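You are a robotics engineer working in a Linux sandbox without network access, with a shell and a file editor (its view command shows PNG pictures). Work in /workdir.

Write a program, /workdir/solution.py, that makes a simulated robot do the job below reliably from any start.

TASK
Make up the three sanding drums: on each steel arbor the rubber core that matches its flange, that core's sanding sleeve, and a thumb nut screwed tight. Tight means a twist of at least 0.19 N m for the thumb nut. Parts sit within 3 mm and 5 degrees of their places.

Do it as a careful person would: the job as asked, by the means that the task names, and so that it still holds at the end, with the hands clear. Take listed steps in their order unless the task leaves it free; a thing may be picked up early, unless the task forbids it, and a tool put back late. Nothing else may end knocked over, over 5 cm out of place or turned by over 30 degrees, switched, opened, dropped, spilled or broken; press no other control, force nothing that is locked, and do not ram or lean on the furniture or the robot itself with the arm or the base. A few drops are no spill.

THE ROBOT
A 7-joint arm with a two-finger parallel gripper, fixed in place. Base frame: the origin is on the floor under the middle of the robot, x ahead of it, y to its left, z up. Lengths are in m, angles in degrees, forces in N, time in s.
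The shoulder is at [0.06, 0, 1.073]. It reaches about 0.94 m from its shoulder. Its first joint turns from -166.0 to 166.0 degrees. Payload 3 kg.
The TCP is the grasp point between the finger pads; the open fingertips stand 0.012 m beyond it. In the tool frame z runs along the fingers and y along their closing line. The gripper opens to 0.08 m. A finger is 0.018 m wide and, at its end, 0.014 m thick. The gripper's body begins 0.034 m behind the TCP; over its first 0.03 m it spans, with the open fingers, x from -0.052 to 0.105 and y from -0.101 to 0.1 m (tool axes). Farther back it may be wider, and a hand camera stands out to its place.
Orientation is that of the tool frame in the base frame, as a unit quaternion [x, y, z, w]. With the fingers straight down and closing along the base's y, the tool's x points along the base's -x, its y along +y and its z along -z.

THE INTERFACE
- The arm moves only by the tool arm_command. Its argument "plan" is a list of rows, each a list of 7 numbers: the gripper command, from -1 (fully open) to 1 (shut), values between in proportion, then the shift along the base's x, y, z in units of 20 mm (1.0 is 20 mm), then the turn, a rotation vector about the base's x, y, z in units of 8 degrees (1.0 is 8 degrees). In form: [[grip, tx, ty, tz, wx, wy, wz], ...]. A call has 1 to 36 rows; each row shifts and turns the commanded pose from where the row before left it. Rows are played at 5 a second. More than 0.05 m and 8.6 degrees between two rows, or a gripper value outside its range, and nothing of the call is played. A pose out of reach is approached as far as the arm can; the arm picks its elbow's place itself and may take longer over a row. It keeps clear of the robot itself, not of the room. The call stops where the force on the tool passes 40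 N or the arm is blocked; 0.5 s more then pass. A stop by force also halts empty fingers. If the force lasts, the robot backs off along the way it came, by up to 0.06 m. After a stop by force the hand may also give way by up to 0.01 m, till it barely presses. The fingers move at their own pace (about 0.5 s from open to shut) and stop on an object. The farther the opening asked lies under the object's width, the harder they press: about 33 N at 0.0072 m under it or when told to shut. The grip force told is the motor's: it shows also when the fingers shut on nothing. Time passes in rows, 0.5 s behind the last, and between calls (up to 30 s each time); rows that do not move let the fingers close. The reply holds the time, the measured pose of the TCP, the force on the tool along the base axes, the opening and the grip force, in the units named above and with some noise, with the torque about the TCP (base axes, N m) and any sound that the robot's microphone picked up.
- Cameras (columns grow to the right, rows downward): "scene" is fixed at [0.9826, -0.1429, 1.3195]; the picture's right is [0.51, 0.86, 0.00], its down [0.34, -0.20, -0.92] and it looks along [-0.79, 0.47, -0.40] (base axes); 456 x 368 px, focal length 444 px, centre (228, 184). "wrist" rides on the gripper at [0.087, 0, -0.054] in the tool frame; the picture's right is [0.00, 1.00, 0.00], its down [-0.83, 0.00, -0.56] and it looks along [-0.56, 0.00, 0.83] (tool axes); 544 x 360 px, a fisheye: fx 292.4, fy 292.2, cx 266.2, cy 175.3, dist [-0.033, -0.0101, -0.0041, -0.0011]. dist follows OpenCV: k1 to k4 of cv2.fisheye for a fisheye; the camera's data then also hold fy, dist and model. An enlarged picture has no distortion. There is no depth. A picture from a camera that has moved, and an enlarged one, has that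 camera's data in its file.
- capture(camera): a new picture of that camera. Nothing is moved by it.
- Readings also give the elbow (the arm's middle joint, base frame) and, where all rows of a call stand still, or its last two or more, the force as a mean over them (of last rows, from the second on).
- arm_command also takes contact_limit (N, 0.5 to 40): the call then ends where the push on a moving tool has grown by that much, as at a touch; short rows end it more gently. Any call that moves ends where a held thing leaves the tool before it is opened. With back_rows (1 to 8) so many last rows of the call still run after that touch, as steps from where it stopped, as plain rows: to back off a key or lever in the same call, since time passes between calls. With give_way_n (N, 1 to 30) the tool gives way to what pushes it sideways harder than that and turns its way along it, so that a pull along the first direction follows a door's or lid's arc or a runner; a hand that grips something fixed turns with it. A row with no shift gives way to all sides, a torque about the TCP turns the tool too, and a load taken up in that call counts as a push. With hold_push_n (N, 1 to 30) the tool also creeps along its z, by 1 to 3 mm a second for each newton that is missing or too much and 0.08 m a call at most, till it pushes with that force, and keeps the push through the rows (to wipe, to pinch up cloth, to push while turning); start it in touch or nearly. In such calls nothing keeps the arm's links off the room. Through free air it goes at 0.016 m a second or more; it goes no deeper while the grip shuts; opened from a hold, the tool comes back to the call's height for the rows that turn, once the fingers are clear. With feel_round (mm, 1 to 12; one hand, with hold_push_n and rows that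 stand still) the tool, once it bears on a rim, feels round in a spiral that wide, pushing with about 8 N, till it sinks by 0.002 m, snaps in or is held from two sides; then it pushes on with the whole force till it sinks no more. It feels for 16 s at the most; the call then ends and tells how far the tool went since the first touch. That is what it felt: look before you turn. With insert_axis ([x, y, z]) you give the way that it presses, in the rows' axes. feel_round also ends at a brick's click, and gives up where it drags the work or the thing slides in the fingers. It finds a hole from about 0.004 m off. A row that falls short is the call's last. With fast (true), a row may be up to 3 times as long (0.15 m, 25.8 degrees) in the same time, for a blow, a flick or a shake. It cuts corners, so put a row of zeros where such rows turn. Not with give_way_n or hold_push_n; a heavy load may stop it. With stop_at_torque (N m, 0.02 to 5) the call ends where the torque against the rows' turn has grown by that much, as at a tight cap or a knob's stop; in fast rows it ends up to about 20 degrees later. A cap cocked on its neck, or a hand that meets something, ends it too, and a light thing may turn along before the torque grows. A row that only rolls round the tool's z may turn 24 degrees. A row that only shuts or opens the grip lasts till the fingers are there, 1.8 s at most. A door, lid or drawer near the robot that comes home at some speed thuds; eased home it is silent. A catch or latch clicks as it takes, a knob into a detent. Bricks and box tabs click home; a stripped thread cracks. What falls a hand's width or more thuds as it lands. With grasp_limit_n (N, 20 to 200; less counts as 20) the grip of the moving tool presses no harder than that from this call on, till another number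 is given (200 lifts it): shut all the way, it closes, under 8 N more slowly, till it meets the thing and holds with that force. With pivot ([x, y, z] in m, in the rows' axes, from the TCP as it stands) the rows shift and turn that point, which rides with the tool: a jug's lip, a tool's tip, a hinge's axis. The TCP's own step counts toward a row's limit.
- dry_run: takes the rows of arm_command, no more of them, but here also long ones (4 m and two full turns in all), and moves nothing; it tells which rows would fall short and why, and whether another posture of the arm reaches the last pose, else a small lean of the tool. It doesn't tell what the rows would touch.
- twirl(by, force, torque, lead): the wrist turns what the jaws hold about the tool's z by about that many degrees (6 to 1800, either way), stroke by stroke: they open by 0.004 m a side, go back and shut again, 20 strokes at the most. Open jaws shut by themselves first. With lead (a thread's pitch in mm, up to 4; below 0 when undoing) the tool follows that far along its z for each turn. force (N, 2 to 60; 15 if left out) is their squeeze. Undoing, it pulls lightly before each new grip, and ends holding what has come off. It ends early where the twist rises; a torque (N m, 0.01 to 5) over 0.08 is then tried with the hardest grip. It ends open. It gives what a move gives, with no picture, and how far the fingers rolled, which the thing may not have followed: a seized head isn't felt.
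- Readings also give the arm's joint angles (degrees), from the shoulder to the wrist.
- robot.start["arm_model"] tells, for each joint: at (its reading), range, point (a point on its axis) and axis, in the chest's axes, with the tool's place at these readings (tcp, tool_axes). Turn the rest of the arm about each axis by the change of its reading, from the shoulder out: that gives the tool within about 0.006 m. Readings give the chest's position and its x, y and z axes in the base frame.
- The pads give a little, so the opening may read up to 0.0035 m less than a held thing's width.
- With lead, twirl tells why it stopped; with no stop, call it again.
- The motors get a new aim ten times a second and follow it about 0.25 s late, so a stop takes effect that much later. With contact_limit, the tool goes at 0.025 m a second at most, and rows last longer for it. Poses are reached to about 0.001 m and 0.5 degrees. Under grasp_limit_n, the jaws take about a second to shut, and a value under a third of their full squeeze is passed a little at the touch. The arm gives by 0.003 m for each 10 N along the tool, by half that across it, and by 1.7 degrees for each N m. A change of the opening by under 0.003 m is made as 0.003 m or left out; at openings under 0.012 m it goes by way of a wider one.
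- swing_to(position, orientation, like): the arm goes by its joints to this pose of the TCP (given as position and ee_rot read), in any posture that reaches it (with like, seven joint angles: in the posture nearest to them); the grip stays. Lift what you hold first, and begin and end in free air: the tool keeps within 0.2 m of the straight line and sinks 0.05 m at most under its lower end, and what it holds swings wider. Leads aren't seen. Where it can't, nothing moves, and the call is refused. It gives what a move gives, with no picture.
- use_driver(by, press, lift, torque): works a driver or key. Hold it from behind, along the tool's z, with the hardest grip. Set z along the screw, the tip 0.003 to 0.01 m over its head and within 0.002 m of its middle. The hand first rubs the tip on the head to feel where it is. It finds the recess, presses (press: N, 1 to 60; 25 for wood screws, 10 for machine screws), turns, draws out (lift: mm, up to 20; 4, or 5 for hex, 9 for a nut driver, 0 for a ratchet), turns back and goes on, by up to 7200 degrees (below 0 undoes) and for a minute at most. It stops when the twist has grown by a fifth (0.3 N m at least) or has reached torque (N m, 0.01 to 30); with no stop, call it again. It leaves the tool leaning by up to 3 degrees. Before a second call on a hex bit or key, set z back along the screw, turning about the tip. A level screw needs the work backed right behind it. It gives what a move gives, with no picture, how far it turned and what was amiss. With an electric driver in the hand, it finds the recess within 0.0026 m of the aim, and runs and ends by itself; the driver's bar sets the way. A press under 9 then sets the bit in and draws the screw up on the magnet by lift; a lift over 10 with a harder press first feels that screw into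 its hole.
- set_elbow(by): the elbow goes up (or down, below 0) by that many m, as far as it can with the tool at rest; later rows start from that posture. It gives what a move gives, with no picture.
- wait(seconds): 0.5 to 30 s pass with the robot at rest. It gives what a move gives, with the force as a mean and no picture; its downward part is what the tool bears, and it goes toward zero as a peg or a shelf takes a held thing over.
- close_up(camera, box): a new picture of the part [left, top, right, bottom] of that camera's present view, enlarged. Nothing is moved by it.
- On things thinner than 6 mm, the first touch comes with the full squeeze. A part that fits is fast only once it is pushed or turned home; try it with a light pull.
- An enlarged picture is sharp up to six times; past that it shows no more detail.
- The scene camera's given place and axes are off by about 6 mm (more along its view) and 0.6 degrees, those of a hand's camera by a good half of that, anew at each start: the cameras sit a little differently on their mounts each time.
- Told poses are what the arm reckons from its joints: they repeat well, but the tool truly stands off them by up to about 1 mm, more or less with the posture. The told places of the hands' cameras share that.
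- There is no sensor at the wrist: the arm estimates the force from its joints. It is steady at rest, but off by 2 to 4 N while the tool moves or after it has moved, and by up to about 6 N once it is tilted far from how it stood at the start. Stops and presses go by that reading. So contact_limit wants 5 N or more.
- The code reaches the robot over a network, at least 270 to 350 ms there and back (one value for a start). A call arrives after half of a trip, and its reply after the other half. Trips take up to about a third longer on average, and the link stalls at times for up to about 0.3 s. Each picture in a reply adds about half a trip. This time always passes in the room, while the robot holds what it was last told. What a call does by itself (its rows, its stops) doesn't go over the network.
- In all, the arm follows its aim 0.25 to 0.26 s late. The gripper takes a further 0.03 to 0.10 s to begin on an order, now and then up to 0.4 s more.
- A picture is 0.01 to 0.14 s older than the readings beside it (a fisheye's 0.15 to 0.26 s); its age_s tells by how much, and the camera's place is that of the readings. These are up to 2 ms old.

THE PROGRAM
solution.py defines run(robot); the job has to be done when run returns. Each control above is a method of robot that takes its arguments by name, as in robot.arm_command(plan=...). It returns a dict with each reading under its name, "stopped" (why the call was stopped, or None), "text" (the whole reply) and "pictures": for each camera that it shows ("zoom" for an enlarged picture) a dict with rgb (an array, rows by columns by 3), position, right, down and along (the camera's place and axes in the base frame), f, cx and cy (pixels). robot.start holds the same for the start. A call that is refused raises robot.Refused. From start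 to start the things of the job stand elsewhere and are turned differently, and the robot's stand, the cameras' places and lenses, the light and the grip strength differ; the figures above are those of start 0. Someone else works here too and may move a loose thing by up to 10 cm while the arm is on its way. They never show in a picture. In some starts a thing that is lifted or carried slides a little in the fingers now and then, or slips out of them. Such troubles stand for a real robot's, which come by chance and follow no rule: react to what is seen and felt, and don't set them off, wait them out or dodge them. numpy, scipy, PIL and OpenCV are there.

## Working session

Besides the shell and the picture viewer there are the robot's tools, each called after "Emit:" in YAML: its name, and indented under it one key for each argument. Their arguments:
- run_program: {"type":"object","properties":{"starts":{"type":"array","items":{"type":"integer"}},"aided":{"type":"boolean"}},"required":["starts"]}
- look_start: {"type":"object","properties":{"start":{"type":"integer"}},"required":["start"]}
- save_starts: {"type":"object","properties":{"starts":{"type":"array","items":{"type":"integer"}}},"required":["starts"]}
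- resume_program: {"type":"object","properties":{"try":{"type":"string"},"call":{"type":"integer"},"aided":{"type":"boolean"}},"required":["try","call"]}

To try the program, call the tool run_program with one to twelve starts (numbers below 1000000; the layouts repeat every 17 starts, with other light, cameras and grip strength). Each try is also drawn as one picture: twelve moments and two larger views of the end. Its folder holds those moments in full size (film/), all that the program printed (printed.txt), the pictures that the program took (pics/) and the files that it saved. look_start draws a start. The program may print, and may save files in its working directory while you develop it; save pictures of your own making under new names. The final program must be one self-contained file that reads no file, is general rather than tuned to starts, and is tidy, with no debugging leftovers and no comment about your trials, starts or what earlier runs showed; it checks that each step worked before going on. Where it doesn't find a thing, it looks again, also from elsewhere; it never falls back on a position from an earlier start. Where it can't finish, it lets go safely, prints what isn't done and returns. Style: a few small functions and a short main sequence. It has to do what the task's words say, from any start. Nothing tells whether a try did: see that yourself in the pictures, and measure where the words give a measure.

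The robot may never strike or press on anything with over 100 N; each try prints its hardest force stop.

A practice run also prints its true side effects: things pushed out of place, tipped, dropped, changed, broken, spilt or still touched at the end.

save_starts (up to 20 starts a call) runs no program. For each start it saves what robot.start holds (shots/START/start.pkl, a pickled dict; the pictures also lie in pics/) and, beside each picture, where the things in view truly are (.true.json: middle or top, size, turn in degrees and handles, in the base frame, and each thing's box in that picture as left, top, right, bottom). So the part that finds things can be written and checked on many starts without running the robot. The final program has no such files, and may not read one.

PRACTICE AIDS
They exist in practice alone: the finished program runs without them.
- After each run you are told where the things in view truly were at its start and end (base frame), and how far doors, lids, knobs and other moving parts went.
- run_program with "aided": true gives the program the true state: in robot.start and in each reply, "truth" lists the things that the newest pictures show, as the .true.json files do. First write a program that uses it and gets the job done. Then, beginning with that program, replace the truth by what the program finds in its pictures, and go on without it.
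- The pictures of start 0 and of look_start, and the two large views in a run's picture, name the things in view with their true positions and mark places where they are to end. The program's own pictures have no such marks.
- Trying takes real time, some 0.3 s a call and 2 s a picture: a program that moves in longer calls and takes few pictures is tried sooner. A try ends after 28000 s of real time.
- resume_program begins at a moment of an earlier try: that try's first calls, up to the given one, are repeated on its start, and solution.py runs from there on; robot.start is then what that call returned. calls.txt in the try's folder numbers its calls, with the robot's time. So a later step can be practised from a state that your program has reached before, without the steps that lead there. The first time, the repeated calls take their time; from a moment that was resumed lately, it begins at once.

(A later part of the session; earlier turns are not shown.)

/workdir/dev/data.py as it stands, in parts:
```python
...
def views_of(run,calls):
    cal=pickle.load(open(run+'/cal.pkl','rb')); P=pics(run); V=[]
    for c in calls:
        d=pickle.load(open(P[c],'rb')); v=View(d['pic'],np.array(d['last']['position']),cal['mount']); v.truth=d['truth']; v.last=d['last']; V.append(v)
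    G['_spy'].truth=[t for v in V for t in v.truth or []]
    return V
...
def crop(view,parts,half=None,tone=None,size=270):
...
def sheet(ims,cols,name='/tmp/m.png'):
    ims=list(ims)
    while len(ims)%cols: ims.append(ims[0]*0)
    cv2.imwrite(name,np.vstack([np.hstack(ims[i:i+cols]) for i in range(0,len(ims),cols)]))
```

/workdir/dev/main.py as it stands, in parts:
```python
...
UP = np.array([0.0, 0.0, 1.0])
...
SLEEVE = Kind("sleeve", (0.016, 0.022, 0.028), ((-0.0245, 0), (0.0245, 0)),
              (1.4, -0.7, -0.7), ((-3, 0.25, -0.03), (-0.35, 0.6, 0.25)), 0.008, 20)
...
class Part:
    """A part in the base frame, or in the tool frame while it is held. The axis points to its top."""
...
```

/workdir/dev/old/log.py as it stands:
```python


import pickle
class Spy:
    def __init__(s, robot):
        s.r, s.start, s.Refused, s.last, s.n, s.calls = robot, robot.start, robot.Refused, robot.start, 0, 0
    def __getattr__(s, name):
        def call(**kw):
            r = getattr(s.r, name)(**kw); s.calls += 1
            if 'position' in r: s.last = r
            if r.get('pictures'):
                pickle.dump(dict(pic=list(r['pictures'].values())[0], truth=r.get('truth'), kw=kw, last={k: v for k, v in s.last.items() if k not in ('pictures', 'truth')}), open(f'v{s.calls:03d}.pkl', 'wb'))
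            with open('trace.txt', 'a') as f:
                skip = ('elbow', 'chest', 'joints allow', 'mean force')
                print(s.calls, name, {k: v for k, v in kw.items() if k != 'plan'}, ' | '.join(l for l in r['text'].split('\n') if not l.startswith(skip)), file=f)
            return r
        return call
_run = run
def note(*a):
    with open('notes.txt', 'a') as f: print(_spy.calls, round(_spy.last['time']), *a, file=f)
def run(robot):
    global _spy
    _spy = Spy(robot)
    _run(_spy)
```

Emit:
run_program:
  starts: [7,13,12,2]
  aided: true

```text
start 7: the program ran to its end; ended at 1140 s after 430 calls; force stops 0; side effects: none; picture: runs/020_start7/film.png
truly, at the start (base frame, m): small drum core middle [0.33, -0.713, 0.885], turned -154.0 degrees; small sanding sleeve middle [0.239, -0.469, 0.884], turned -52.0 degrees; medium drum core middle [0.18, -0.484, 0.885], turned -86.0 degrees; medium sanding sleeve middle [-0.062, -0.499, 0.884], turned 104.0 degrees; large drum core middle [0.363, -0.528, 0.885], turned -68.0 degrees; large sanding sleeve middle [0.084, -0.469, 0.884], turned -155.0 degrees; thumb nut middle [0.205, -0.537, 0.868], turned 6.0 degrees; thumb nut middle [0.138, -0.546, 0.868], turned 70.0 degrees; thumb nut middle [0.015, -0.768, 0.868], turned 15.0 degrees; vice jaw middle [-0.3, -0.433, 0.93], slid to 0.0 (shut 0.0, open 0.08); vice screw bar middle [-0.3, -0.359, 0.906], turned to 0.0 degrees (shut 0.0, open 200.0)
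truly, at the end (base frame, m): small drum core middle [0.185, -0.614, 0.909], turned 167.0 degrees; small sanding sleeve middle [0.185, -0.614, 0.908], turned -58.0 degrees; medium drum core middle [0.108, -0.614, 0.909], turned -93.0 degrees; medium sanding sleeve middle [0.108, -0.614, 0.908], turned 110.0 degrees; large drum core middle [0.02, -0.615, 0.909], turned -95.0 degrees; large sanding sleeve middle [0.02, -0.615, 0.908], turned -147.0 degrees; thumb nut middle [0.185, -0.614, 0.942], turned 61.0 degrees; thumb nut middle [0.02, -0.614, 0.942], turned -90.0 degrees; thumb nut middle [0.108, -0.614, 0.942], turned 15.0 degrees; pencil middle [0.08, -0.705, 0.864], turned -175.0 degrees; sanding disc middle [0.04, -0.926, 0.99], turned to 0.0 degrees (shut 0.0, open 360.0); open wax tin middle [-0.15, -0.75, 0.871], turned 180.0 degrees; pine offcut middle [0.25, -0.72, 0.87], turned -170.0 degrees; dowel pin middle [0.256, -0.82, 0.894], turned 180.0 degrees; dowel pin middle [0.277, -0.808, 0.894], turned 180.0 degrees; dowel pin middle [0.277, -0.832, 0.894], turned 180.0 degrees
truly, parts that move: vice jaw slides from 0 (shut) to 80 (open) mm: 0 at the start, 0 to 0 on the way, 0 at the end; vice screw bar turns from 0 (shut) to 200 (open) degrees: 0 at the start, 0 to 0 on the way, 0 at the end; sanding disc turns from 0 (shut) to 360 (open) degrees: 0 at the start, 0 to 0 on the way, 0 at the end; sander switch turns from -10 (shut) to 10 (open) degrees: -10 at the start, -10 to -10 on the way, -10 at the end
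The small drum is done.
The medium drum is done.
The large drum is done.

start 13: the program ran to its end; ended at 1476 s after 576 calls; force stops 0; side effects: none; picture: runs/020_start13/film.png
truly, at the start (base frame, m): small drum core middle [0.547, 0.347, 0.885], turned 35.0 degrees; small sanding sleeve middle [0.67, 0.059, 0.884], turned 45.0 degrees; medium drum core middle [0.621, 0.441, 0.885], turned -54.0 degrees; medium sanding sleeve middle [0.812, 0.147, 0.884], turned -64.0 degrees; large drum core middle [0.688, 0.519, 0.885], turned 180.0 degrees; large sanding sleeve middle [0.508, 0.199, 0.884], turned 135.0 degrees; thumb nut middle [0.597, 0.378, 0.868], turned 8.0 degrees; thumb nut middle [0.544, 0.296, 0.868], turned -66.0 degrees; thumb nut middle [0.607, 0.219, 0.868], turned 165.0 degrees; vice jaw middle [0.484, -0.15, 0.93], slid to 0.0 (shut 0.0, open 0.08); vice screw bar middle [0.409, -0.15, 0.906], turned to 0.0 degrees (shut 0.0, open 200.0); open wax tin middle [0.8, 0.0, 0.871], turned -90.0 degrees
truly, at the end (base frame, m): small drum core middle [0.664, 0.335, 0.909], turned -24.0 degrees; small sanding sleeve middle [0.664, 0.335, 0.908], turned 71.0 degrees; medium drum core middle [0.664, 0.258, 0.909], turned -64.0 degrees; medium sanding sleeve middle [0.665, 0.258, 0.908], turned -33.0 degrees; large drum core middle [0.664, 0.17, 0.909], turned -79.0 degrees; large sanding sleeve middle [0.664, 0.17, 0.908], turned 130.0 degrees; thumb nut middle [0.664, 0.335, 0.942], turned 69.0 degrees; thumb nut middle [0.664, 0.17, 0.942], turned -81.0 degrees; thumb nut middle [0.664, 0.258, 0.942], turned 45.0 degrees; pencil middle [0.755, 0.23, 0.864], turned -85.0 degrees; sanding disc middle [0.976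, 0.19, 0.99], turned to 0.0 degrees (shut 0.0, open 360.0); open wax tin middle [0.8, 0.0, 0.871], turned -90.0 degrees; pine offcut middle [0.77, 0.4, 0.87], turned -80.0 degrees; sander switch middle [0.945, 0.05, 0.915], turned to -10.0 degrees (shut -10.0, open 10.0); dowel pin middle [0.87, 0.406, 0.894], turned -90.0 degrees; dowel pin middle [0.858, 0.427, 0.894], turned -90.0 degrees
truly, parts that move: vice jaw slides from 0 (shut) to 80 (open) mm: 0 at the start, 0 to 0 on the way, 0 at the end; vice screw bar turns from 0 (shut) to 200 (open) degrees: 0 at the start, 0 to 0 on the way, 0 at the end; sanding disc turns from 0 (shut) to 360 (open) degrees: 0 at the start, 0 to 0 on the way, 0 at the end; sander switch turns from -10 (shut) to 10 (open) degrees: -10 at the start, -10 to -10 on the way, -10 at the end
Trouble with a core: stopped in row 7: the held thing left the tool; the commanded pose is now the measured one
Trouble with a nut: the nut did not come tight
The small drum is done.
The medium drum is done.
The large drum is done.

start 12: the program ran to its end; ended at 4092 s after 2407 calls; force stops 0; side effects: none; picture: runs/020_start12/film.png
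truly, at the start (base frame, m): small drum core middle [0.264, 0.35, 0.885], turned -79.0 degrees; small sanding sleeve middle [0.447, 0.291, 0.884], turned -138.0 degrees; medium drum core middle [0.206, 0.667, 0.885], turned 47.0 degrees; medium sanding sleeve middle [0.354, 0.234, 0.884], turned -148.0 degrees; large drum core middle [0.209, 0.493, 0.885], turned -96.0 degrees; large sanding sleeve middle [0.13, 0.612, 0.884], turned 81.0 degrees; thumb nut middle [0.39, 0.341, 0.868], turned -34.0 degrees; thumb nut middle [0.023, 0.631, 0.868], turned 158.0 degrees; thumb nut middle [0.349, 0.371, 0.868], turned -50.0 degrees
truly, at the end (base frame, m): small drum core middle [0.268, 0.53, 0.909], turned 52.0 degrees; small sanding sleeve middle [0.268, 0.53, 0.908], turned -97.0 degrees; medium drum core middle [0.322, 0.475, 0.909], turned 14.0 degrees; medium sanding sleeve middle [0.321, 0.475, 0.908], turned -119.0 degrees; large drum core middle [0.384, 0.413, 0.909], turned -177.0 degrees; large sanding sleeve middle [0.384, 0.413, 0.908], turned 59.0 degrees; thumb nut middle [0.39, 0.341, 0.868], turned -34.0 degrees; thumb nut middle [0.023, 0.631, 0.868], turned 158.0 degrees; thumb nut middle [0.268, 0.53, 0.942], turned -173.0 degrees; pencil middle [0.406, 0.52, 0.864], turned -40.0 degrees; pine offcut middle [0.297, 0.651, 0.87], turned -35.0 degrees; sanding disc middle [0.591, 0.648, 0.99], turned to 0.0 degrees (shut 0.0, open 360.0); open wax tin middle [0.601, 0.389, 0.871], turned -45.0 degrees; dowel pin middle [0.363, 0.726, 0.894], turned -45.0 degrees; dowel pin middle [0.34, 0.732, 0.894], turned -45.0 degrees; dowel pin middle [0.357, 0.749, 0.894], turned -45.0 degrees
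truly, parts that move: sanding disc turns from 0 (shut) to 360 (open) degrees: 0 at the start, 0 to 0 on the way, 0 at the end; vice jaw slides from 0 (shut) to 80 (open) mm: 0 at the start, 0 to 0 on the way, 0 at the end; sander switch turns from -10 (shut) to 10 (open) degrees: -10 at the start, -10 to -10 on the way, -10 at the end; vice screw bar turns from 0 (shut) to 200 (open) degrees: 0 at the start, 0 to 0 on the way, 0 at the end
Trouble with a core: the fingers did not close on the core
Trouble with a sleeve: the sleeve is not seen in its place
Trouble with a sleeve: the sleeve was not found
Trouble with a sleeve: the sleeve was not found
Trouble with a sleeve: the sleeve was not found
Trouble with a sleeve: the sleeve was not found
Trouble with a sleeve: the sleeve was not found
Trouble with a sleeve: the sleeve was not found
Trouble with a sleeve: the sleeve is not seen in its place
Trouble with a sleeve: the sleeve was not found
Trouble with a sleeve: the sleeve was not found
Trouble with a sleeve: the sleeve was not found
Trouble with a sleeve: the sleeve was not found
Trouble with a sleeve: the sleeve was not found
Trouble with a sleeve: the sleeve was not found
Trouble with a sleeve: the sleeve was not found
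Trouble with a sleeve: the sleeve was not found
Trouble with a sleeve: the sleeve was not found
Trouble with a sleeve: the sleeve was not found
Trouble with a sleeve: the sleeve was not found
Trouble with a sleeve: the sleeve was not found
Trouble with a sleeve: the sleeve was not found
Trouble with a sleeve: the sleeve was not found
Trouble with a sleeve: the sleeve was not found
Trouble with a sleeve: the sleeve was not found
Trouble with a sleeve: the sleeve was not found
Trouble with a sleeve: the sleeve was not found
Trouble with a sleeve: the sleeve was not found
Trouble with a sleeve: the sleeve was not found
The small drum is done.
The medium drum is not done: sleeve, nut.
The large drum is not done: sleeve, nut.

start 2: the program ran to its end; ended at 1455 s after 602 calls; force stops 0; side effects: none; picture: runs/020_start2/film.png
truly, at the start (base frame, m): small drum core middle [0.568, 0.156, 0.885], turned 180.0 degrees; small sanding sleeve middle [0.545, 0.306, 0.884], turned -29.0 degrees; medium drum core middle [0.692, 0.563, 0.885], turned -32.0 degrees; medium sanding sleeve middle [0.637, 0.141, 0.884], turned 117.0 degrees; large drum core middle [0.598, 0.24, 0.885], turned 178.0 degrees; large sanding sleeve middle [0.548, 0.509, 0.884], turned -15.0 degrees; thumb nut middle [0.618, 0.3, 0.868], turned -105.0 degrees; thumb nut middle [0.508, 0.226, 0.868], turned -177.0 degrees; thumb nut middle [0.5, 0.109, 0.868], turned 13.0 degrees
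truly, at the end (base frame, m): small drum core middle [0.664, 0.385, 0.909], turned -166.0 degrees; small sanding sleeve middle [0.665, 0.385, 0.908], turned 35.0 degrees; medium drum core middle [0.664, 0.308, 0.909], turned -14.0 degrees; medium sanding sleeve middle [0.664, 0.308, 0.908], turned 5.0 degrees; large drum core middle [0.664, 0.22, 0.909], turned -132.0 degrees; large sanding sleeve middle [0.663, 0.219, 0.908], turned -37.0 degrees; thumb nut middle [0.664, 0.22, 0.942], turned -85.0 degrees; thumb nut middle [0.664, 0.385, 0.942], turned -147.0 degrees; thumb nut middle [0.664, 0.308, 0.942], turned 19.0 degrees; pencil middle [0.755, 0.28, 0.864], turned -85.0 degrees; sanding disc middle [0.976, 0.24, 0.99], turned to 0.0 degrees (shut 0.0, open 360.0); open wax tin middle [0.8, 0.05, 0.871], turned -90.0 degrees; pine offcut middle [0.77, 0.45, 0.87], turned -80.0 degrees; dowel pin middle [0.87, 0.456, 0.894], turned -90.0 degrees; dowel pin middle [0.858, 0.477, 0.894], turned -90.0 degrees; dowel pin middle [0.882, 0.477, 0.894], turned -90.0 degrees
truly, parts that move: sanding disc turns from 0 (shut) to 360 (open) degrees: 0 at the start, 0 to 0 on the way, 0 at the end; vice jaw slides from 0 (shut) to 80 (open) mm: 0 at the start, 0 to 0 on the way, 0 at the end; sander switch turns from -10 (shut) to 10 (open) degrees: -10 at the start, -10 to -10 on the way, -10 at the end; vice screw bar turns from 0 (shut) to 200 (open) degrees: 0 at the start, 0 to 0 on the way, 0 at the end
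Trouble with a sleeve: the fingers did not close on the sleeve
Trouble with a nut: stopped in row 5: the held thing left the tool; the commanded pose is now the measured one
The small drum is done.
The medium drum is done.
The large drum is done.
```

```bash
cd /workdir; head -90 runs/020_start12/notes.txt | cut -c1-170
```

```text
3 4 spot 0.837
24 33 rack 0.924 [267.8 530.1 884.0 322.5 475.2 884.0 385.0 412.5 884.0] [-1.2 0.4 -5.8 -2.5 -1.3 1.0]
48 61 rack 0.817 [267.8 529.8 884.0 322.3 475.2 884.0 384.5 413.0 884.0] [-0.7 -0.3 -4.4 -1.8 -0.3 2.8]
94 125 core 0.976 <core26 [264.0 349.6 885.0] tilt 0 err [0.0 -0.4 0.0] truetilt 0> 0.961 <core38 [206.3 666.6 885.0] tilt 0 err [0.3 -0.4 0.0] truetilt 0> 0.918 <core50 
94 125 sleeve 0.903 <sleeve56 [130.7 612.1 884.5] tilt 0 err [0.7 0.1 0.5] truetilt 0> 0.902 <sleeve32 [448.0 290.3 884.5] tilt 0 err [1.0 -0.7 0.5] truetilt 0> 0.875 <sl
94 125 nut 0.984 <nut25 [349.3 370.8 868.0] tilt 0 err [0.3 -0.2 0.0] truetilt 0> 0.979 <nut25 [390.2 340.7 868.0] tilt 0 err [0.2 -0.3 0.0] truetilt 0> 0.904 <nut25 [22.
94 125 plan -0.0867 48 0 0 <core26 [264.0 349.6 885.0] tilt 0 err [0.0 -0.4 0.0] truetilt 0>
97 132 close 0.988 <core26 [263.7 349.6 885.0] tilt 0 err [-0.3 -0.4 0.0] truetilt 0> [-0.3 -0.0 0.0]
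100 141 grip 0 24.7 [-0.1 0.3 -0.3] None
100 141 TROUBLE the fingers did not close on the core
148 205 still 1 0.929 0.993 0.975 0.979 0.771 0.805 0.885
148 205 spots 0.878 [250.1 398.9 884.0] 0.816 [385.7 80.6 868.0] 0.691 [334.8 148.5 868.0] 0.48 [165.2 284.4 868.0] 0.44 [354.0 235.5 892.0] 0.401 [245.8 241.9 868.0]
157 225    posture 0.978 <core26 [249.2 398.0 884.6] tilt 180 err [0.2 -0.0 -0.4] truetilt 0>
157 225 plan -0.24 -78 0 0 <core26 [249.2 398.0 884.6] tilt 0 err [0.2 -0.0 -0.4] truetilt 0>
160 235 close 0.984 <core26 [249.5 398.2 884.6] tilt 0 err [0.5 0.2 -0.4] truetilt 0> [0.3 0.2 0.0]
163 244 grip 0.0248 18.8 [-0.4 -0.2 0.2] None
167 251 hold <core26 [268.0 530.3 986.4] tilt 0 err [0.0 0.3 -0.6] truetilt 0> [-0.3 0.0 15.2] [-0.2 0.0 -100.0]
169 257 lower 48 -0.114 [0.0 -0.3 -0.4] None
174 262 confirm 0.948 <core26 [268.0 529.6 908.4] tilt 0 err [-0.0 0.6 -0.6] truetilt 0> [0.2 -0.2 -0.6]
174 262 plan -0.112 69 0 0 <core38 [206.3 666.6 885.0] tilt 0 err [0.3 -0.4 0.0] truetilt 0>
177 266 close 0.982 <core38 [206.0 666.5 885.0] tilt 0 err [-0.0 -0.5 0.0] truetilt 0> [-0.3 -0.1 0.0]
180 275 grip 0.0359 18.1 [0.2 -0.1 0.2] None
184 281 hold <core38 [321.8 475.3 1034.7] tilt 0 err [-0.2 -0.7 -0.3] truetilt 0> [-0.1 0.0 15.2] [-0.9 -0.0 -100.0]
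185 286 lower 48 -0.505 [0.0 0.4 57.2] the force on the tool changed by as much as was asked
186 294 feel [-0.2 -0.7 0.1] it sank and bears again, or is held from two sides ['chest axes: [[1.0, 0.0, 0.0], [0.0, 1.0, 0.0], [0.0, 0.0, 1.0]]', 'it sank and bears aga
191 300 confirm 0.946 <core38 [322.1 475.1 908.7] tilt 0 err [0.1 0.1 -0.3] truetilt 0> [-0.2 -0.1 -0.3]
191 300 plan -0.226 114 0 0 <core50 [209.0 492.9 885.0] tilt 0 err [-0.0 -0.1 0.0] truetilt 0>
194 305 close 0.983 <core50 [208.6 493.0 885.0] tilt 0 err [-0.4 0.0 0.0] truetilt 0> [-0.3 0.2 0.0]
197 314 grip 0.047 18.6 [0.1 -0.0 -0.2] None
201 320 hold <core50 [385.0 413.4 986.1] tilt 0 err [0.0 -0.6 0.1] truetilt 0> [-0.1 0.0 14.8] [0.0 -0.0 -100.0]
202 323 lower 48 0.0213 [0.3 0.4 57.0] the force on the tool changed by as much as was asked
203 332 feel [0.1 -0.5 0.2] it sank and bears again, or is held from two sides ['chest axes: [[1.0, 0.0, 0.0], [0.0, 1.0, 0.0], [0.0, 0.0, 1.0]]', 'it sank and bears agai
208 337 confirm 0.95 <core50 [384.5 412.8 908.8] tilt 0 err [-0.5 -0.2 -0.2] truetilt 0> [-0.1 -0.2 -0.2]
208 337 plan -0.0836 39 0 0 <sleeve32 [448.0 290.3 884.5] tilt 0 err [1.0 -0.7 0.5] truetilt 0>
211 341 close 0.827 <sleeve32 [447.1 291.0 884.5] tilt 0 err [0.1 -0.0 0.5] truetilt 0> [-0.8 0.7 0.0]
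214 350 grip 0.0305 19.1 [-0.3 0.2 -0.4] None
218 356 hold <sleeve32 [267.9 530.6 986.3] tilt 0 err [-0.1 0.6 -0.7] truetilt 0> [0.2 -0.0 14.6] [-0.6 0.0 -100.0]
220 362 lower 48 -0.372 [-0.2 0.9 0.1] None
225 368 confirm 0.644 <sleeve32 [267.9 530.0 908.3] tilt 0 err [-0.1 -0.0 0.3] truetilt 0> [0.1 0.2 -0.2]
225 368 plan -0.0746 42 0 0 <sleeve44 [354.8 234.3 884.5] tilt 0 err [0.8 0.3 0.5] truetilt 0>
228 372 close 0.817 <sleeve44 [353.8 234.7 884.5] tilt 0 err [-0.2 0.7 0.5] truetilt 0> [-1.0 0.3 0.0]
231 381 grip 0.0427 18.5 [-0.4 0.3 0.0] None
235 387 hold <sleeve44 [322.8 475.1 986.0] tilt 0 err [-0.2 0.1 0.0] truetilt 1> [0.3 -0.0 15.0] [-0.2 -0.0 -100.0]
236 390 lower 48 -0.0876 [0.4 -0.3 47.3] the force on the tool changed by as much as was asked
237 398 feel [-1.3 -0.3 -0.2] it sank and bears again, or is held from two sides ['chest axes: [[1.0, 0.0, -0.0001], [0.0, 1.0, 0.0], [0.0001, 0.0, 1.0]]', 'it sank and b
242 404 confirm 0.237 <sleeve44 [322.3 475.2 906.7] tilt 0 err [1.3 0.2 -1.3] truetilt 0> [0.0 -0.0 -1.8]
242 404 TROUBLE the sleeve is not seen in its place
290 466 still 0.994 0.698 0.798 0.887
290 466 spots 0.561 [322.3 475.2 884.0] 0.143 [419.9 504.9 868.0]
299 486    posture 0.191 <sleeve44 [307.5 472.1 873.6] tilt 147>
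308 507    posture 0.25 <sleeve44 [414.9 486.6 862.7] tilt 90>
308 507 TROUBLE the sleeve was not found
365 576 still 0.993 0.654 0.748 0.888
365 576 spots 0.556 [324.4 477.3 876.0] 0.138 [396.6 524.0 868.0]
374 596    posture 0.161 <sleeve44 [318.0 474.0 892.1] tilt 32 err [-3.0 -1.0 -15.9] truetilt 0>
383 617    posture 0.263 <sleeve44 [382.9 513.3 862.7] tilt 90>
383 617 TROUBLE the sleeve was not found
431 681 still 0.994 0.681 0.802 0.891
431 681 spots 0.562 [322.3 475.2 884.0] 0.139 [419.9 504.9 868.0] 0.139 [434.7 494.2 868.0]
440 700    posture 0.18 <sleeve44 [307.5 472.4 874.6] tilt 147>
449 722    posture 0.248 <sleeve44 [414.2 486.9 862.9] tilt 90>
458 743    posture 0.259 <sleeve44 [429.2 474.3 862.7] tilt 90>
458 743 TROUBLE the sleeve was not found
515 812 still 0.992 0.688 0.738 0.897
515 812 spots 0.552 [324.4 477.3 876.0] 0.14 [411.4 513.3 868.0]
524 832    posture 0.151 <sleeve44 [318.2 461.5 875.2] tilt 33>
533 853    posture 0.249 <sleeve44 [423.8 530.3 861.5] tilt 89>
533 853 TROUBLE the sleeve was not found
581 916 still 0.991 0.708 0.79 0.891
581 916 spots 0.561 [322.3 475.2 884.0] 0.14 [417.8 507.0 868.0]
590 936    posture 0.175 <sleeve44 [307.5 472.5 874.9] tilt 34>
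599 958    posture 0.25 <sleeve44 [412.0 488.9 862.9] tilt 90>
599 958 TROUBLE the sleeve was not found
656 1027 still 0.992 0.683 0.759 0.905
656 1027 spots 0.553 [324.4 477.3 876.0] 0.141 [409.3 515.5 868.0]
665 1047    posture 0.172 <sleeve44 [318.1 462.0 877.4] tilt 148>
674 1068    posture 0.231 <sleeve44 [422.1 531.8 861.5] tilt 89>
674 1068 TROUBLE the sleeve was not found
676 1072 plan -0.0784 39 0 0 <sleeve56 [130.7 612.1 884.5] tilt 0 err [0.7 0.1 0.5] truetilt 0>
679 1076 close 0.824 <sleeve56 [129.5 612.0 884.5] tilt 0 err [-0.5 -0.0 0.5] truetilt 0> [-1.1 -0.2 0.0]
682 1085 grip 0.0543 18.3 [-0.1 0.5 -0.2] None
686 1092 hold <sleeve56 [384.6 412.7 986.1] tilt 0 err [0.6 -0.3 0.1] truetilt 0> [0.6 0.0 14.8] [-0.4 0.0 -100.0]
687 1096 lower 48 -0.246 [-0.3 -0.1 27.2] the force on the tool changed by as much as was asked
688 1104 feel [-1.2 0.7 -0.4] it sank and bears again, or is held from two sides ['chest axes: [[1.0, 0.0001, 0.0], [-0.0001, 1.0, -0.0001], [0.0, 0.0001, 1.0]]', 'it san
693 1110 confirm 0.246 <sleeve56 [384.4 412.9 908.7] tilt 0 err [0.4 -0.1 0.7] truetilt 0> [-0.1 -0.0 0.2]
693 1110 TROUBLE the sleeve is not seen in its place
741 1171 still 0.663 0.791 0.883
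741 1171 spots 0.465 [388.0 413.7 868.0] 0.436 [322.3 475.2 884.0] 0.234 [339.2 432.8 932.0]
750 1192    posture 0.187 <sleeve56 [403.0 397.1 862.7] tilt 58>
759 1212    posture 0.15 <sleeve56 [334.9 470.6 884.8] tilt 179 err [13.9 -4.4 -23.2] truetilt 0>
```

```bash
cd /workdir; for s in 7 13 2; do echo == $s; grep -E "twirl|twist|TROUBLE|posture|feel" runs/020_start$s/notes.txt | cut -c1-135 | sed 's/the twist at the wrist rose to the torque asked for/ROSE/; s/it sank and bears again, or is held from two sides.*/SANK/'; done
```

```text
== 7
106 166 feel [-0.4 0.1 -0.0] SANK
191 330 feel [0.3 -1.3 -0.4] SANK
209 365 feel [-0.4 -0.2 -0.1] SANK
222 444 twirl 4.2 1.12e+03 None (0.946, 46.0, 0)
224 504 twirl 1.6 900 None (0.942, -134.0, 0)
228 509    twist -0.02 (0.942, -138.0, 0)
232 514    twist 0.02 (0.942, -142.0, 0)
236 519    twist 0 (0.942, -146.0, 0)
240 523    twist 0.01 (0.942, -150.0, 0)
244 528    twist 0.02 (0.942, -154.0, 0)
248 533    twist 0.06 (0.942, -158.0, 0)
252 538    twist 0.08 (0.942, -162.0, 0)
256 543    twist 0.04 (0.942, -163.0, 0)
258 579 twirl 0.799 199 it turns too hard, or the strokes slip, at about 0.42 N m (0.942, 63.0, 0)
262 584    twist 0.23 (0.942, 62.0, 0)
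266 589    twist 0.13 (0.942, 62.0, 0)
270 594    twist 0.15 (0.942, 62.0, 0)
274 599    twist 0.08 (0.942, 62.0, 0)
278 604    twist 0.04 (0.942, 62.0, 0)
282 608    twist 0.24 (0.942, 61.0, 0)
300 653 feel [-0.4 -0.2 0.2] SANK
313 732 twirl 3.4 1.13e+03 None (0.946, -22.0, 0)
315 792 twirl 0.3 890 None (0.942, 161.0, 0)
319 797    twist -0.02 (0.942, 157.0, 0)
323 802    twist -0.01 (0.942, 153.0, 0)
327 807    twist -0.03 (0.942, 149.0, 0)
331 812    twist 0 (0.942, 144.0, 0)
335 817    twist 0 (0.942, 140.0, 0)
339 822    twist -0.01 (0.942, 136.0, 0)
343 826    twist 0 (0.942, 132.0, 0)
347 831    twist -0.02 (0.942, 130.0, 0)
349 867 twirl -0.2 174 it turns too hard, or the strokes slip, at about 0.41 N m (0.942, 15.0, 0)
353 872    twist 0.3 (0.942, 15.0, 0)
371 914 feel [-0.1 -0.4 -0.0] SANK
384 992 twirl 3.5 1.13e+03 None (0.946, -130.0, 0)
386 1052 twirl 0.801 890 None (0.942, 60.0, 0)
390 1056    twist 0.01 (0.942, 56.0, 0)
394 1061    twist -0.02 (0.942, 52.0, 0)
398 1066    twist 0 (0.942, 48.0, 0)
402 1071    twist 0 (0.942, 44.0, 0)
406 1076    twist 0.07 (0.942, 40.0, 0)
410 1081    twist -0.01 (0.942, 36.0, 0)
414 1086    twist 0.02 (0.942, 32.0, 0)
418 1091    twist 0.02 (0.942, 31.0, 0)
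420 1126 twirl 0.501 225 it turns too hard, or the strokes slip, at about 0.47 N m (0.942, -88.0, 0)
424 1131    twist 0.3 (0.942, -90.0, 0)
== 13
135 207 TROUBLE the held thing left the tool
192 289    posture 0.932 <core50 [565.9 534.6 884.7] tilt 180 err [-0.1 -0.4 -0.3] truetilt 180>
255 420 feel [-0.4 0.3 -0.5] SANK
273 454 feel [-0.1 -0.9 -0.2] SANK
286 530 twirl 5 1.1e+03 None (0.946, 54.0, 0)
288 600 twirl 0.999 1.07e+03 None (0.942, 70.0, 0)
292 604    twist 0.12 (0.942, 70.0, 0)
296 609    twist 0.09 (0.942, 70.0, 0)
300 614    twist -0.11 (0.942, 70.0, 0)
304 618    twist 0.05 (0.942, 70.0, 0)
308 623    twist -0.02 (0.942, 70.0, 0)
312 628    twist 0.11 (0.942, 69.0, 0)
316 632    twist 0.36 (0.942, 69.0, 0)
335 674 feel [-0.3 -0.3 -0.1] SANK
348 752 twirl 4 1.12e+03 None (0.946, 27.0, 0)
350 812 twirl 0.8 900 None (0.942, -154.0, 0)
354 816    twist 0.08 (0.942, -158.0, 0)
358 821    twist 0.02 (0.942, -162.0, 0)
362 825    twist -0.03 (0.942, -165.0, 0)
366 830    twist -0.03 (0.942, -170.0, 0)
370 835    twist 0 (0.942, -174.0, 0)
374 839    twist -0.07 (0.942, -178.0, 0)
378 844    twist 0.16 (0.942, -179.0, 0)
382 849    twist -0.01 (0.942, -179.0, 0)
384 883 twirl 0.3 174 it turns too hard, or the strokes slip, at about 0.35 N m (0.942, 45.0, 0)
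388 887    twist 0.14 (0.942, 45.0, 0)
392 892    twist 0.07 (0.942, 45.0, 0)
396 896    twist 0.02 (0.942, 45.0, 0)
400 901    twist -0.01 (0.942, 45.0, 0)
404 906    twist 0.04 (0.942, 45.0, 0)
408 911    twist 0.28 (0.942, 45.0, 0)
426 943 feel [0.2 1.1 -0.4] SANK
439 1020 twirl 4.6 1.12e+03 None (0.946, -69.0, 0)
441 1080 twirl 1.8 900 None (0.942, 109.0, 0)
445 1085    twist 0.02 (0.942, 105.0, 0)
449 1090    twist 0.02 (0.942, 101.0, 0)
453 1094    twist -0.01 (0.942, 97.0, 0)
457 1099    twist 0.03 (0.942, 93.0, 0)
461 1104    twist 0.02 (0.942, 89.0, 0)
465 1108    twist 0.13 (0.942, 85.0, 0)
469 1113    twist -0.1 (0.942, 82.0, 0)
473 1118    twist 0.05 (0.942, 82.0, 0)
475 1185 twirl 2.4 494 None (0.942, -39.0, 0)
477 1220 twirl 2.4 239 it turns too hard, or the strokes slip, at about 0.41 N m (0.942, -42.0, 0)
479 1246 twirl 2.4 113 it turns too hard, or the strokes slip, at about 0.39 N m (0.942, -36.0, 0)
481 1315 twirl 3.9 595 None (0.942, -72.0, 0)
481 1315 TROUBLE the nut did not come tight
538 1401    posture 0.704 <nut25 [663.7 169.7 940.8] tilt 4 err [-0.3 -0.3 -1.2] truetilt 0>
546 1440 twirl -0.0307 233 it turns too hard, or the strokes slip, at about 0.40 N m (0.942, -81.0, 0)
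550 1444    twist 0.14 (0.942, -81.0, 0)
554 1449    twist 0.03 (0.942, -81.0, 0)
558 1454    twist -0.02 (0.942, -81.0, 0)
562 1458    twist -0.02 (0.942, -81.0, 0)
566 1463    twist 0.15 (0.942, -81.0, 0)
570 1468    twist 0.27 (0.942, -81.0, 0)
== 2
109 168 feel [-0.5 -0.3 9.2] SANK
127 208 feel [-0.2 0.1 0.1] SANK
172 290 TROUBLE the fingers did not close on the sleeve
229 376    posture 0.865 <sleeve44 [579.7 139.6 884.5] tilt 0 err [-0.3 -0.4 0.5] truetilt 0>
258 444 feel [-0.8 -0.5 -0.6] SANK
271 467 TROUBLE the held thing left the tool
328 553    posture 0.762 <nut25 [566.9 279.9 866.9] tilt 1 err [-0.1 -0.1 -1.1] truetilt 0>
341 591 feel [-0.2 0.5 -1.3] SANK
354 668 twirl 3.5 1.1e+03 None (0.946, -152.0, 0)
356 728 twirl 0.801 900 None (0.942, 27.0, 0)
360 733    twist -0.02 (0.942, 23.0, 0)
364 738    twist 0.02 (0.942, 19.0, 0)
368 742    twist 0.02 (0.942, 15.0, 0)
372 747    twist 0.04 (0.942, 11.0, 0)
376 752    twist 0.01 (0.942, 7.0, 0)
380 757    twist -0.02 (0.942, 3.0, 0)
384 762    twist -0.02 (0.942, -1.0, 0)
388 767    twist -0.05 (0.942, -5.0, 0)
390 811 twirl 0.101 174 it turns too hard, or the strokes slip, at about 0.47 N m (0.942, -146.0, 0)
394 816    twist 0.11 (0.942, -146.0, 0)
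398 821    twist 0.11 (0.942, -146.0, 0)
402 825    twist 0.03 (0.942, -146.0, 0)
406 830    twist 0.08 (0.942, -146.0, 0)
410 835    twist 0.39 (0.942, -147.0, 0)
428 870 feel [-0.4 -0.5 0.1] SANK
441 948 twirl 3.9 1.11e+03 None (0.946, 11.0, 0)
443 1008 twirl 0.8 900 None (0.942, -169.0, 0)
447 1012    twist -0.01 (0.942, -173.0, 0)
451 1017    twist 0.01 (0.942, -176.0, 0)
455 1022    twist -0.12 (0.942, 180.0, 0)
459 1027    twist -0.03 (0.942, 175.0, 0)
463 1032    twist 0.09 (0.942, 171.0, 0)
467 1036    twist -0.08 (0.942, 167.0, 0)
471 1041    twist 0.14 (0.942, 163.0, 0)
475 1046    twist -0.07 (0.942, 159.0, 0)
477 1101 twirl 1.2 237 it turns too hard, or the strokes slip, at about 0.43 N m (0.942, 19.0, 0)
481 1106    twist 0.15 (0.942, 19.0, 0)
485 1110    twist 0.13 (0.942, 19.0, 0)
489 1115    twist 0.1 (0.942, 19.0, 0)
493 1120    twist 0.01 (0.942, 19.0, 0)
497 1125    twist 0.15 (0.942, 19.0, 0)
501 1130    twist 0.36 (0.942, 19.0, 0)
519 1175 feel [-0.5 0.1 -0.0] SANK
532 1254 twirl 3.9 1.12e+03 None (0.946, -72.0, 0)
534 1314 twirl 1.8 880 None (0.943, 139.0, 0)
538 1319    twist -0.03 (0.943, 135.0, 0)
542 1323    twist -0.03 (0.943, 131.0, 0)
546 1328    twist 0.05 (0.943, 127.0, 0)
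550 1333    twist -0.02 (0.943, 123.0, 0)
554 1338    twist 0.02 (0.943, 119.0, 0)
558 1342    twist 0.04 (0.943, 115.0, 0)
562 1347    twist -0.03 (0.942, 111.0, 0)
566 1352    twist 0.03 (0.942, 107.0, 0)
568 1412 twirl 1.1 710 None (0.942, -85.0, 0)
572 1416    twist 0.22 (0.942, -85.0, 0)
576 1422    twist 0.22 (0.942, -85.0, 0)
580 1426    twist 0.18 (0.942, -85.0, 0)
584 1431    twist 0.2 (0.942, -85.0, 0)
588 1436    twist -0.1 (0.942, -85.0, 0)
592 1442    twist 0.15 (0.942, -85.0, 0)
596 1446    twist 0.27 (0.942, -85.0, 0)
```

```bash
cd /workdir; for s in 7 13 2; do echo == $s; grep -E "confirm" runs/020_start$s/notes.txt | sed -E 's/.*confirm ([0-9.]+) <([a-z0-9]+).*> (.*)/\1 \2 \3/' | tr '\n' ';'; echo; grep -E "hold|lower" runs/020_start$s/notes.txt | sed -E 's/.*hold <([a-z0-9]+).*err (.*) truetilt ([0-9]+)>.*/\1 \2 t\3/; s/.*lower (.*\]).*/-> \1;/' | tr '\n' ' '; echo; done; grep -E "plan|grip" runs/020_start7/notes.txt | cut -c1-100 | sed -n 13,15p
cat > /tmp/a.py <<'E'
import sys; sys.path.insert(0,'/workdir/dev')
from data import *
r='runs/020_start12'; fl=pickle.load(open(r+'/cal.pkl','rb'))['flanges']
ims=[]
for t in (None,SLEEVE.tone,(-0.17,-0.17,-0.17)):
  for c,s in ((225,0),(242,1),(293,1),(296,1),(693,2)):
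    v=views_of(r,[c])[0]; p=Part(SLEEVE,SLEEVE.radii[s],fl[s]+0.0245*UP,UP)
    ims.append(crop(v,[p],tone=t))
sheet(ims,5)
E
python3 /tmp/a.py
```

```text
== 7
0.959 core26 [-0.2 0.2 0.7];0.981 core38 [-0.1 0.1 0.9];0.973 core50 [-0.1 -0.1 0.7];0.771 sleeve32 [0.3 0.2 0.6];0.71 sleeve44 [0.4 0.1 0.0];0.369 sleeve56 [0.1 -0.0 2.3];0.694 nut25 [-0.0 0.1 -0.6];0.823 nut25 [0.0 0.0 -0.4];0.793 nut25 [-0.1 0.1 -0.2];0.825 nut25 [0.2 0.0 -0.3];0.84 nut25 [0.1 0.1 0.5];0.675 nut25 [0.3 -0.3 -0.3];
core26 [-0.0 -0.5 -0.0] t0 -> 48 -0.228 [0.2 -0.5 57.0]; core38 [-0.1 0.3 0.4] t0 -> 48 0.393 [-0.2 -0.1 0.2]; core50 [-0.7 -0.2 0.2] t1 -> 48 0.144 [0.0 -0.5 0.1]; sleeve32 [-0.9 -0.5 0.1] t0 -> 48 0.248 [-0.1 0.3 0.1]; sleeve44 [-0.0 -0.1 -0.8] t0 -> 48 0.0671 [0.6 -0.2 -0.3]; sleeve56 [-0.6 -0.3 0.2] t0 -> 48 0.219 [-0.0 -0.8 46.2]; nut25 [-0.5 0.2 -0.5] t0 -> 48 -0.105 [-0.4 -0.2 0.1]; nut25 [-0.5 0.5 -0.7] t1 -> 39 -31.2 [-0.3 -0.3 0.3]; nut25 [0.7 -0.4 0.3] t1 -> 48 0.15 [-0.1 -0.4 0.1]; 
== 13
0.985 core26 [-0.1 0.0 0.2];0.967 core38 [0.0 -0.2 -0.3];0.931 core50 [-0.5 0.2 0.3];0.666 sleeve32 [0.4 0.0 -0.2];0.629 sleeve44 [0.3 -0.1 -0.2];0.691 sleeve56 [-0.3 0.1 -0.9];0.677 nut25 [-0.2 -0.0 -0.9];0.754 nut25 [0.1 0.1 -1.3];0.683 nut25 [-0.1 -0.1 -1.3];0.762 nut25 [-0.1 0.0 -1.4];0.597 nut25 [-0.2 0.1 -1.4];0.641 nut25 [-0.1 0.1 -2.0];
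core26 [0.1 -1.4 0.5] t0 -> 48 0.0471 [-0.3 0.1 -0.1]; core38 [-0.1 -0.7 -0.3] t0 -> 48 0 [0.1 0.1 -0.1]; core50 [0.1 -0.8 0.0] t180 -> 48 0.225 [-0.0 0.3 0.2]; sleeve32 [-0.3 -0.2 0.4] t1 -> 48 0.311 [0.0 0.0 -0.3]; sleeve44 [-0.6 -0.3 -0.3] t0 -> 30 -31.2 [-0.0 0.4 0.0]; sleeve56 [-0.2 0.2 0.1] t1 -> 48 -0.353 [-0.3 -0.2 46.4]; nut25 [-0.2 -1.1 0.3] t0 -> 48 0.348 [-0.2 -0.3 0.3]; nut25 [-0.2 -1.7 -0.4] t0 -> 48 0.0055 [-0.2 -0.2 0.1]; nut25 [-0.8 -1.4 -0.8] t0 -> 48 -0.223 [-0.0 0.7 0.1]; 
== 2
0.916 core26 [-0.4 -0.1 -0.3];0.951 core38 [-0.2 -0.2 -0.3];0.932 core50 [-0.4 0.0 0.2];0.714 sleeve32 [0.4 0.0 -0.2];0.597 sleeve44 [-0.0 0.2 -0.2];0.543 sleeve56 [-0.3 0.0 -1.1];0.62 nut25 [-0.2 -0.0 -1.3];0.696 nut25 [-0.1 0.2 -1.7];0.672 nut25 [-0.2 0.0 -1.0];0.735 nut25 [0.0 0.1 -1.4];0.68 nut25 [-0.2 0.0 -0.6];0.729 nut25 [-0.0 0.1 -1.3];
core26 [-0.0 0.0 9.7] t1 -> 48 -0.0202 [0.2 0.8 66.0]; core38 [0.2 0.3 0.3] t1 -> 39 -25 [-0.0 0.2 20.4]; core50 [0.2 0.3 0.1] t0 -> 48 0.28 [-0.1 0.1 -0.0]; sleeve32 [-0.0 0.8 -0.5] t0 -> 48 0.21 [0.7 0.3 0.0]; sleeve44 [0.5 -0.5 -0.3] t1 -> 48 -0.111 [0.2 -0.0 -0.0]; sleeve56 [-0.5 -0.2 0.3] t0 -> 48 0 [0.3 0.4 46.6]; nut25 [0.7 0.1 -1.1] t0 -> 48 0.237 [-0.2 0.5 -1.1]; nut25 [-0.1 -0.6 0.1] t0 -> 39 0 [-0.4 -0.4 0.2]; nut25 [-0.5 -1.3 -0.5] t0 -> 48 -25 [-0.4 0.0 0.1]; 
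196 335 plan -0.188 -27 0 0 <nut25 [204.6 -536.1 868.0] tilt 0 err [-0.4 0.9 0.0] truetilt 0>
202 350 grip 0.0237 32.8 [0.1 0.3 0.6] None
220 381 grip 0.0242 33.4 [0.6 -0.1 -0.9] None
```

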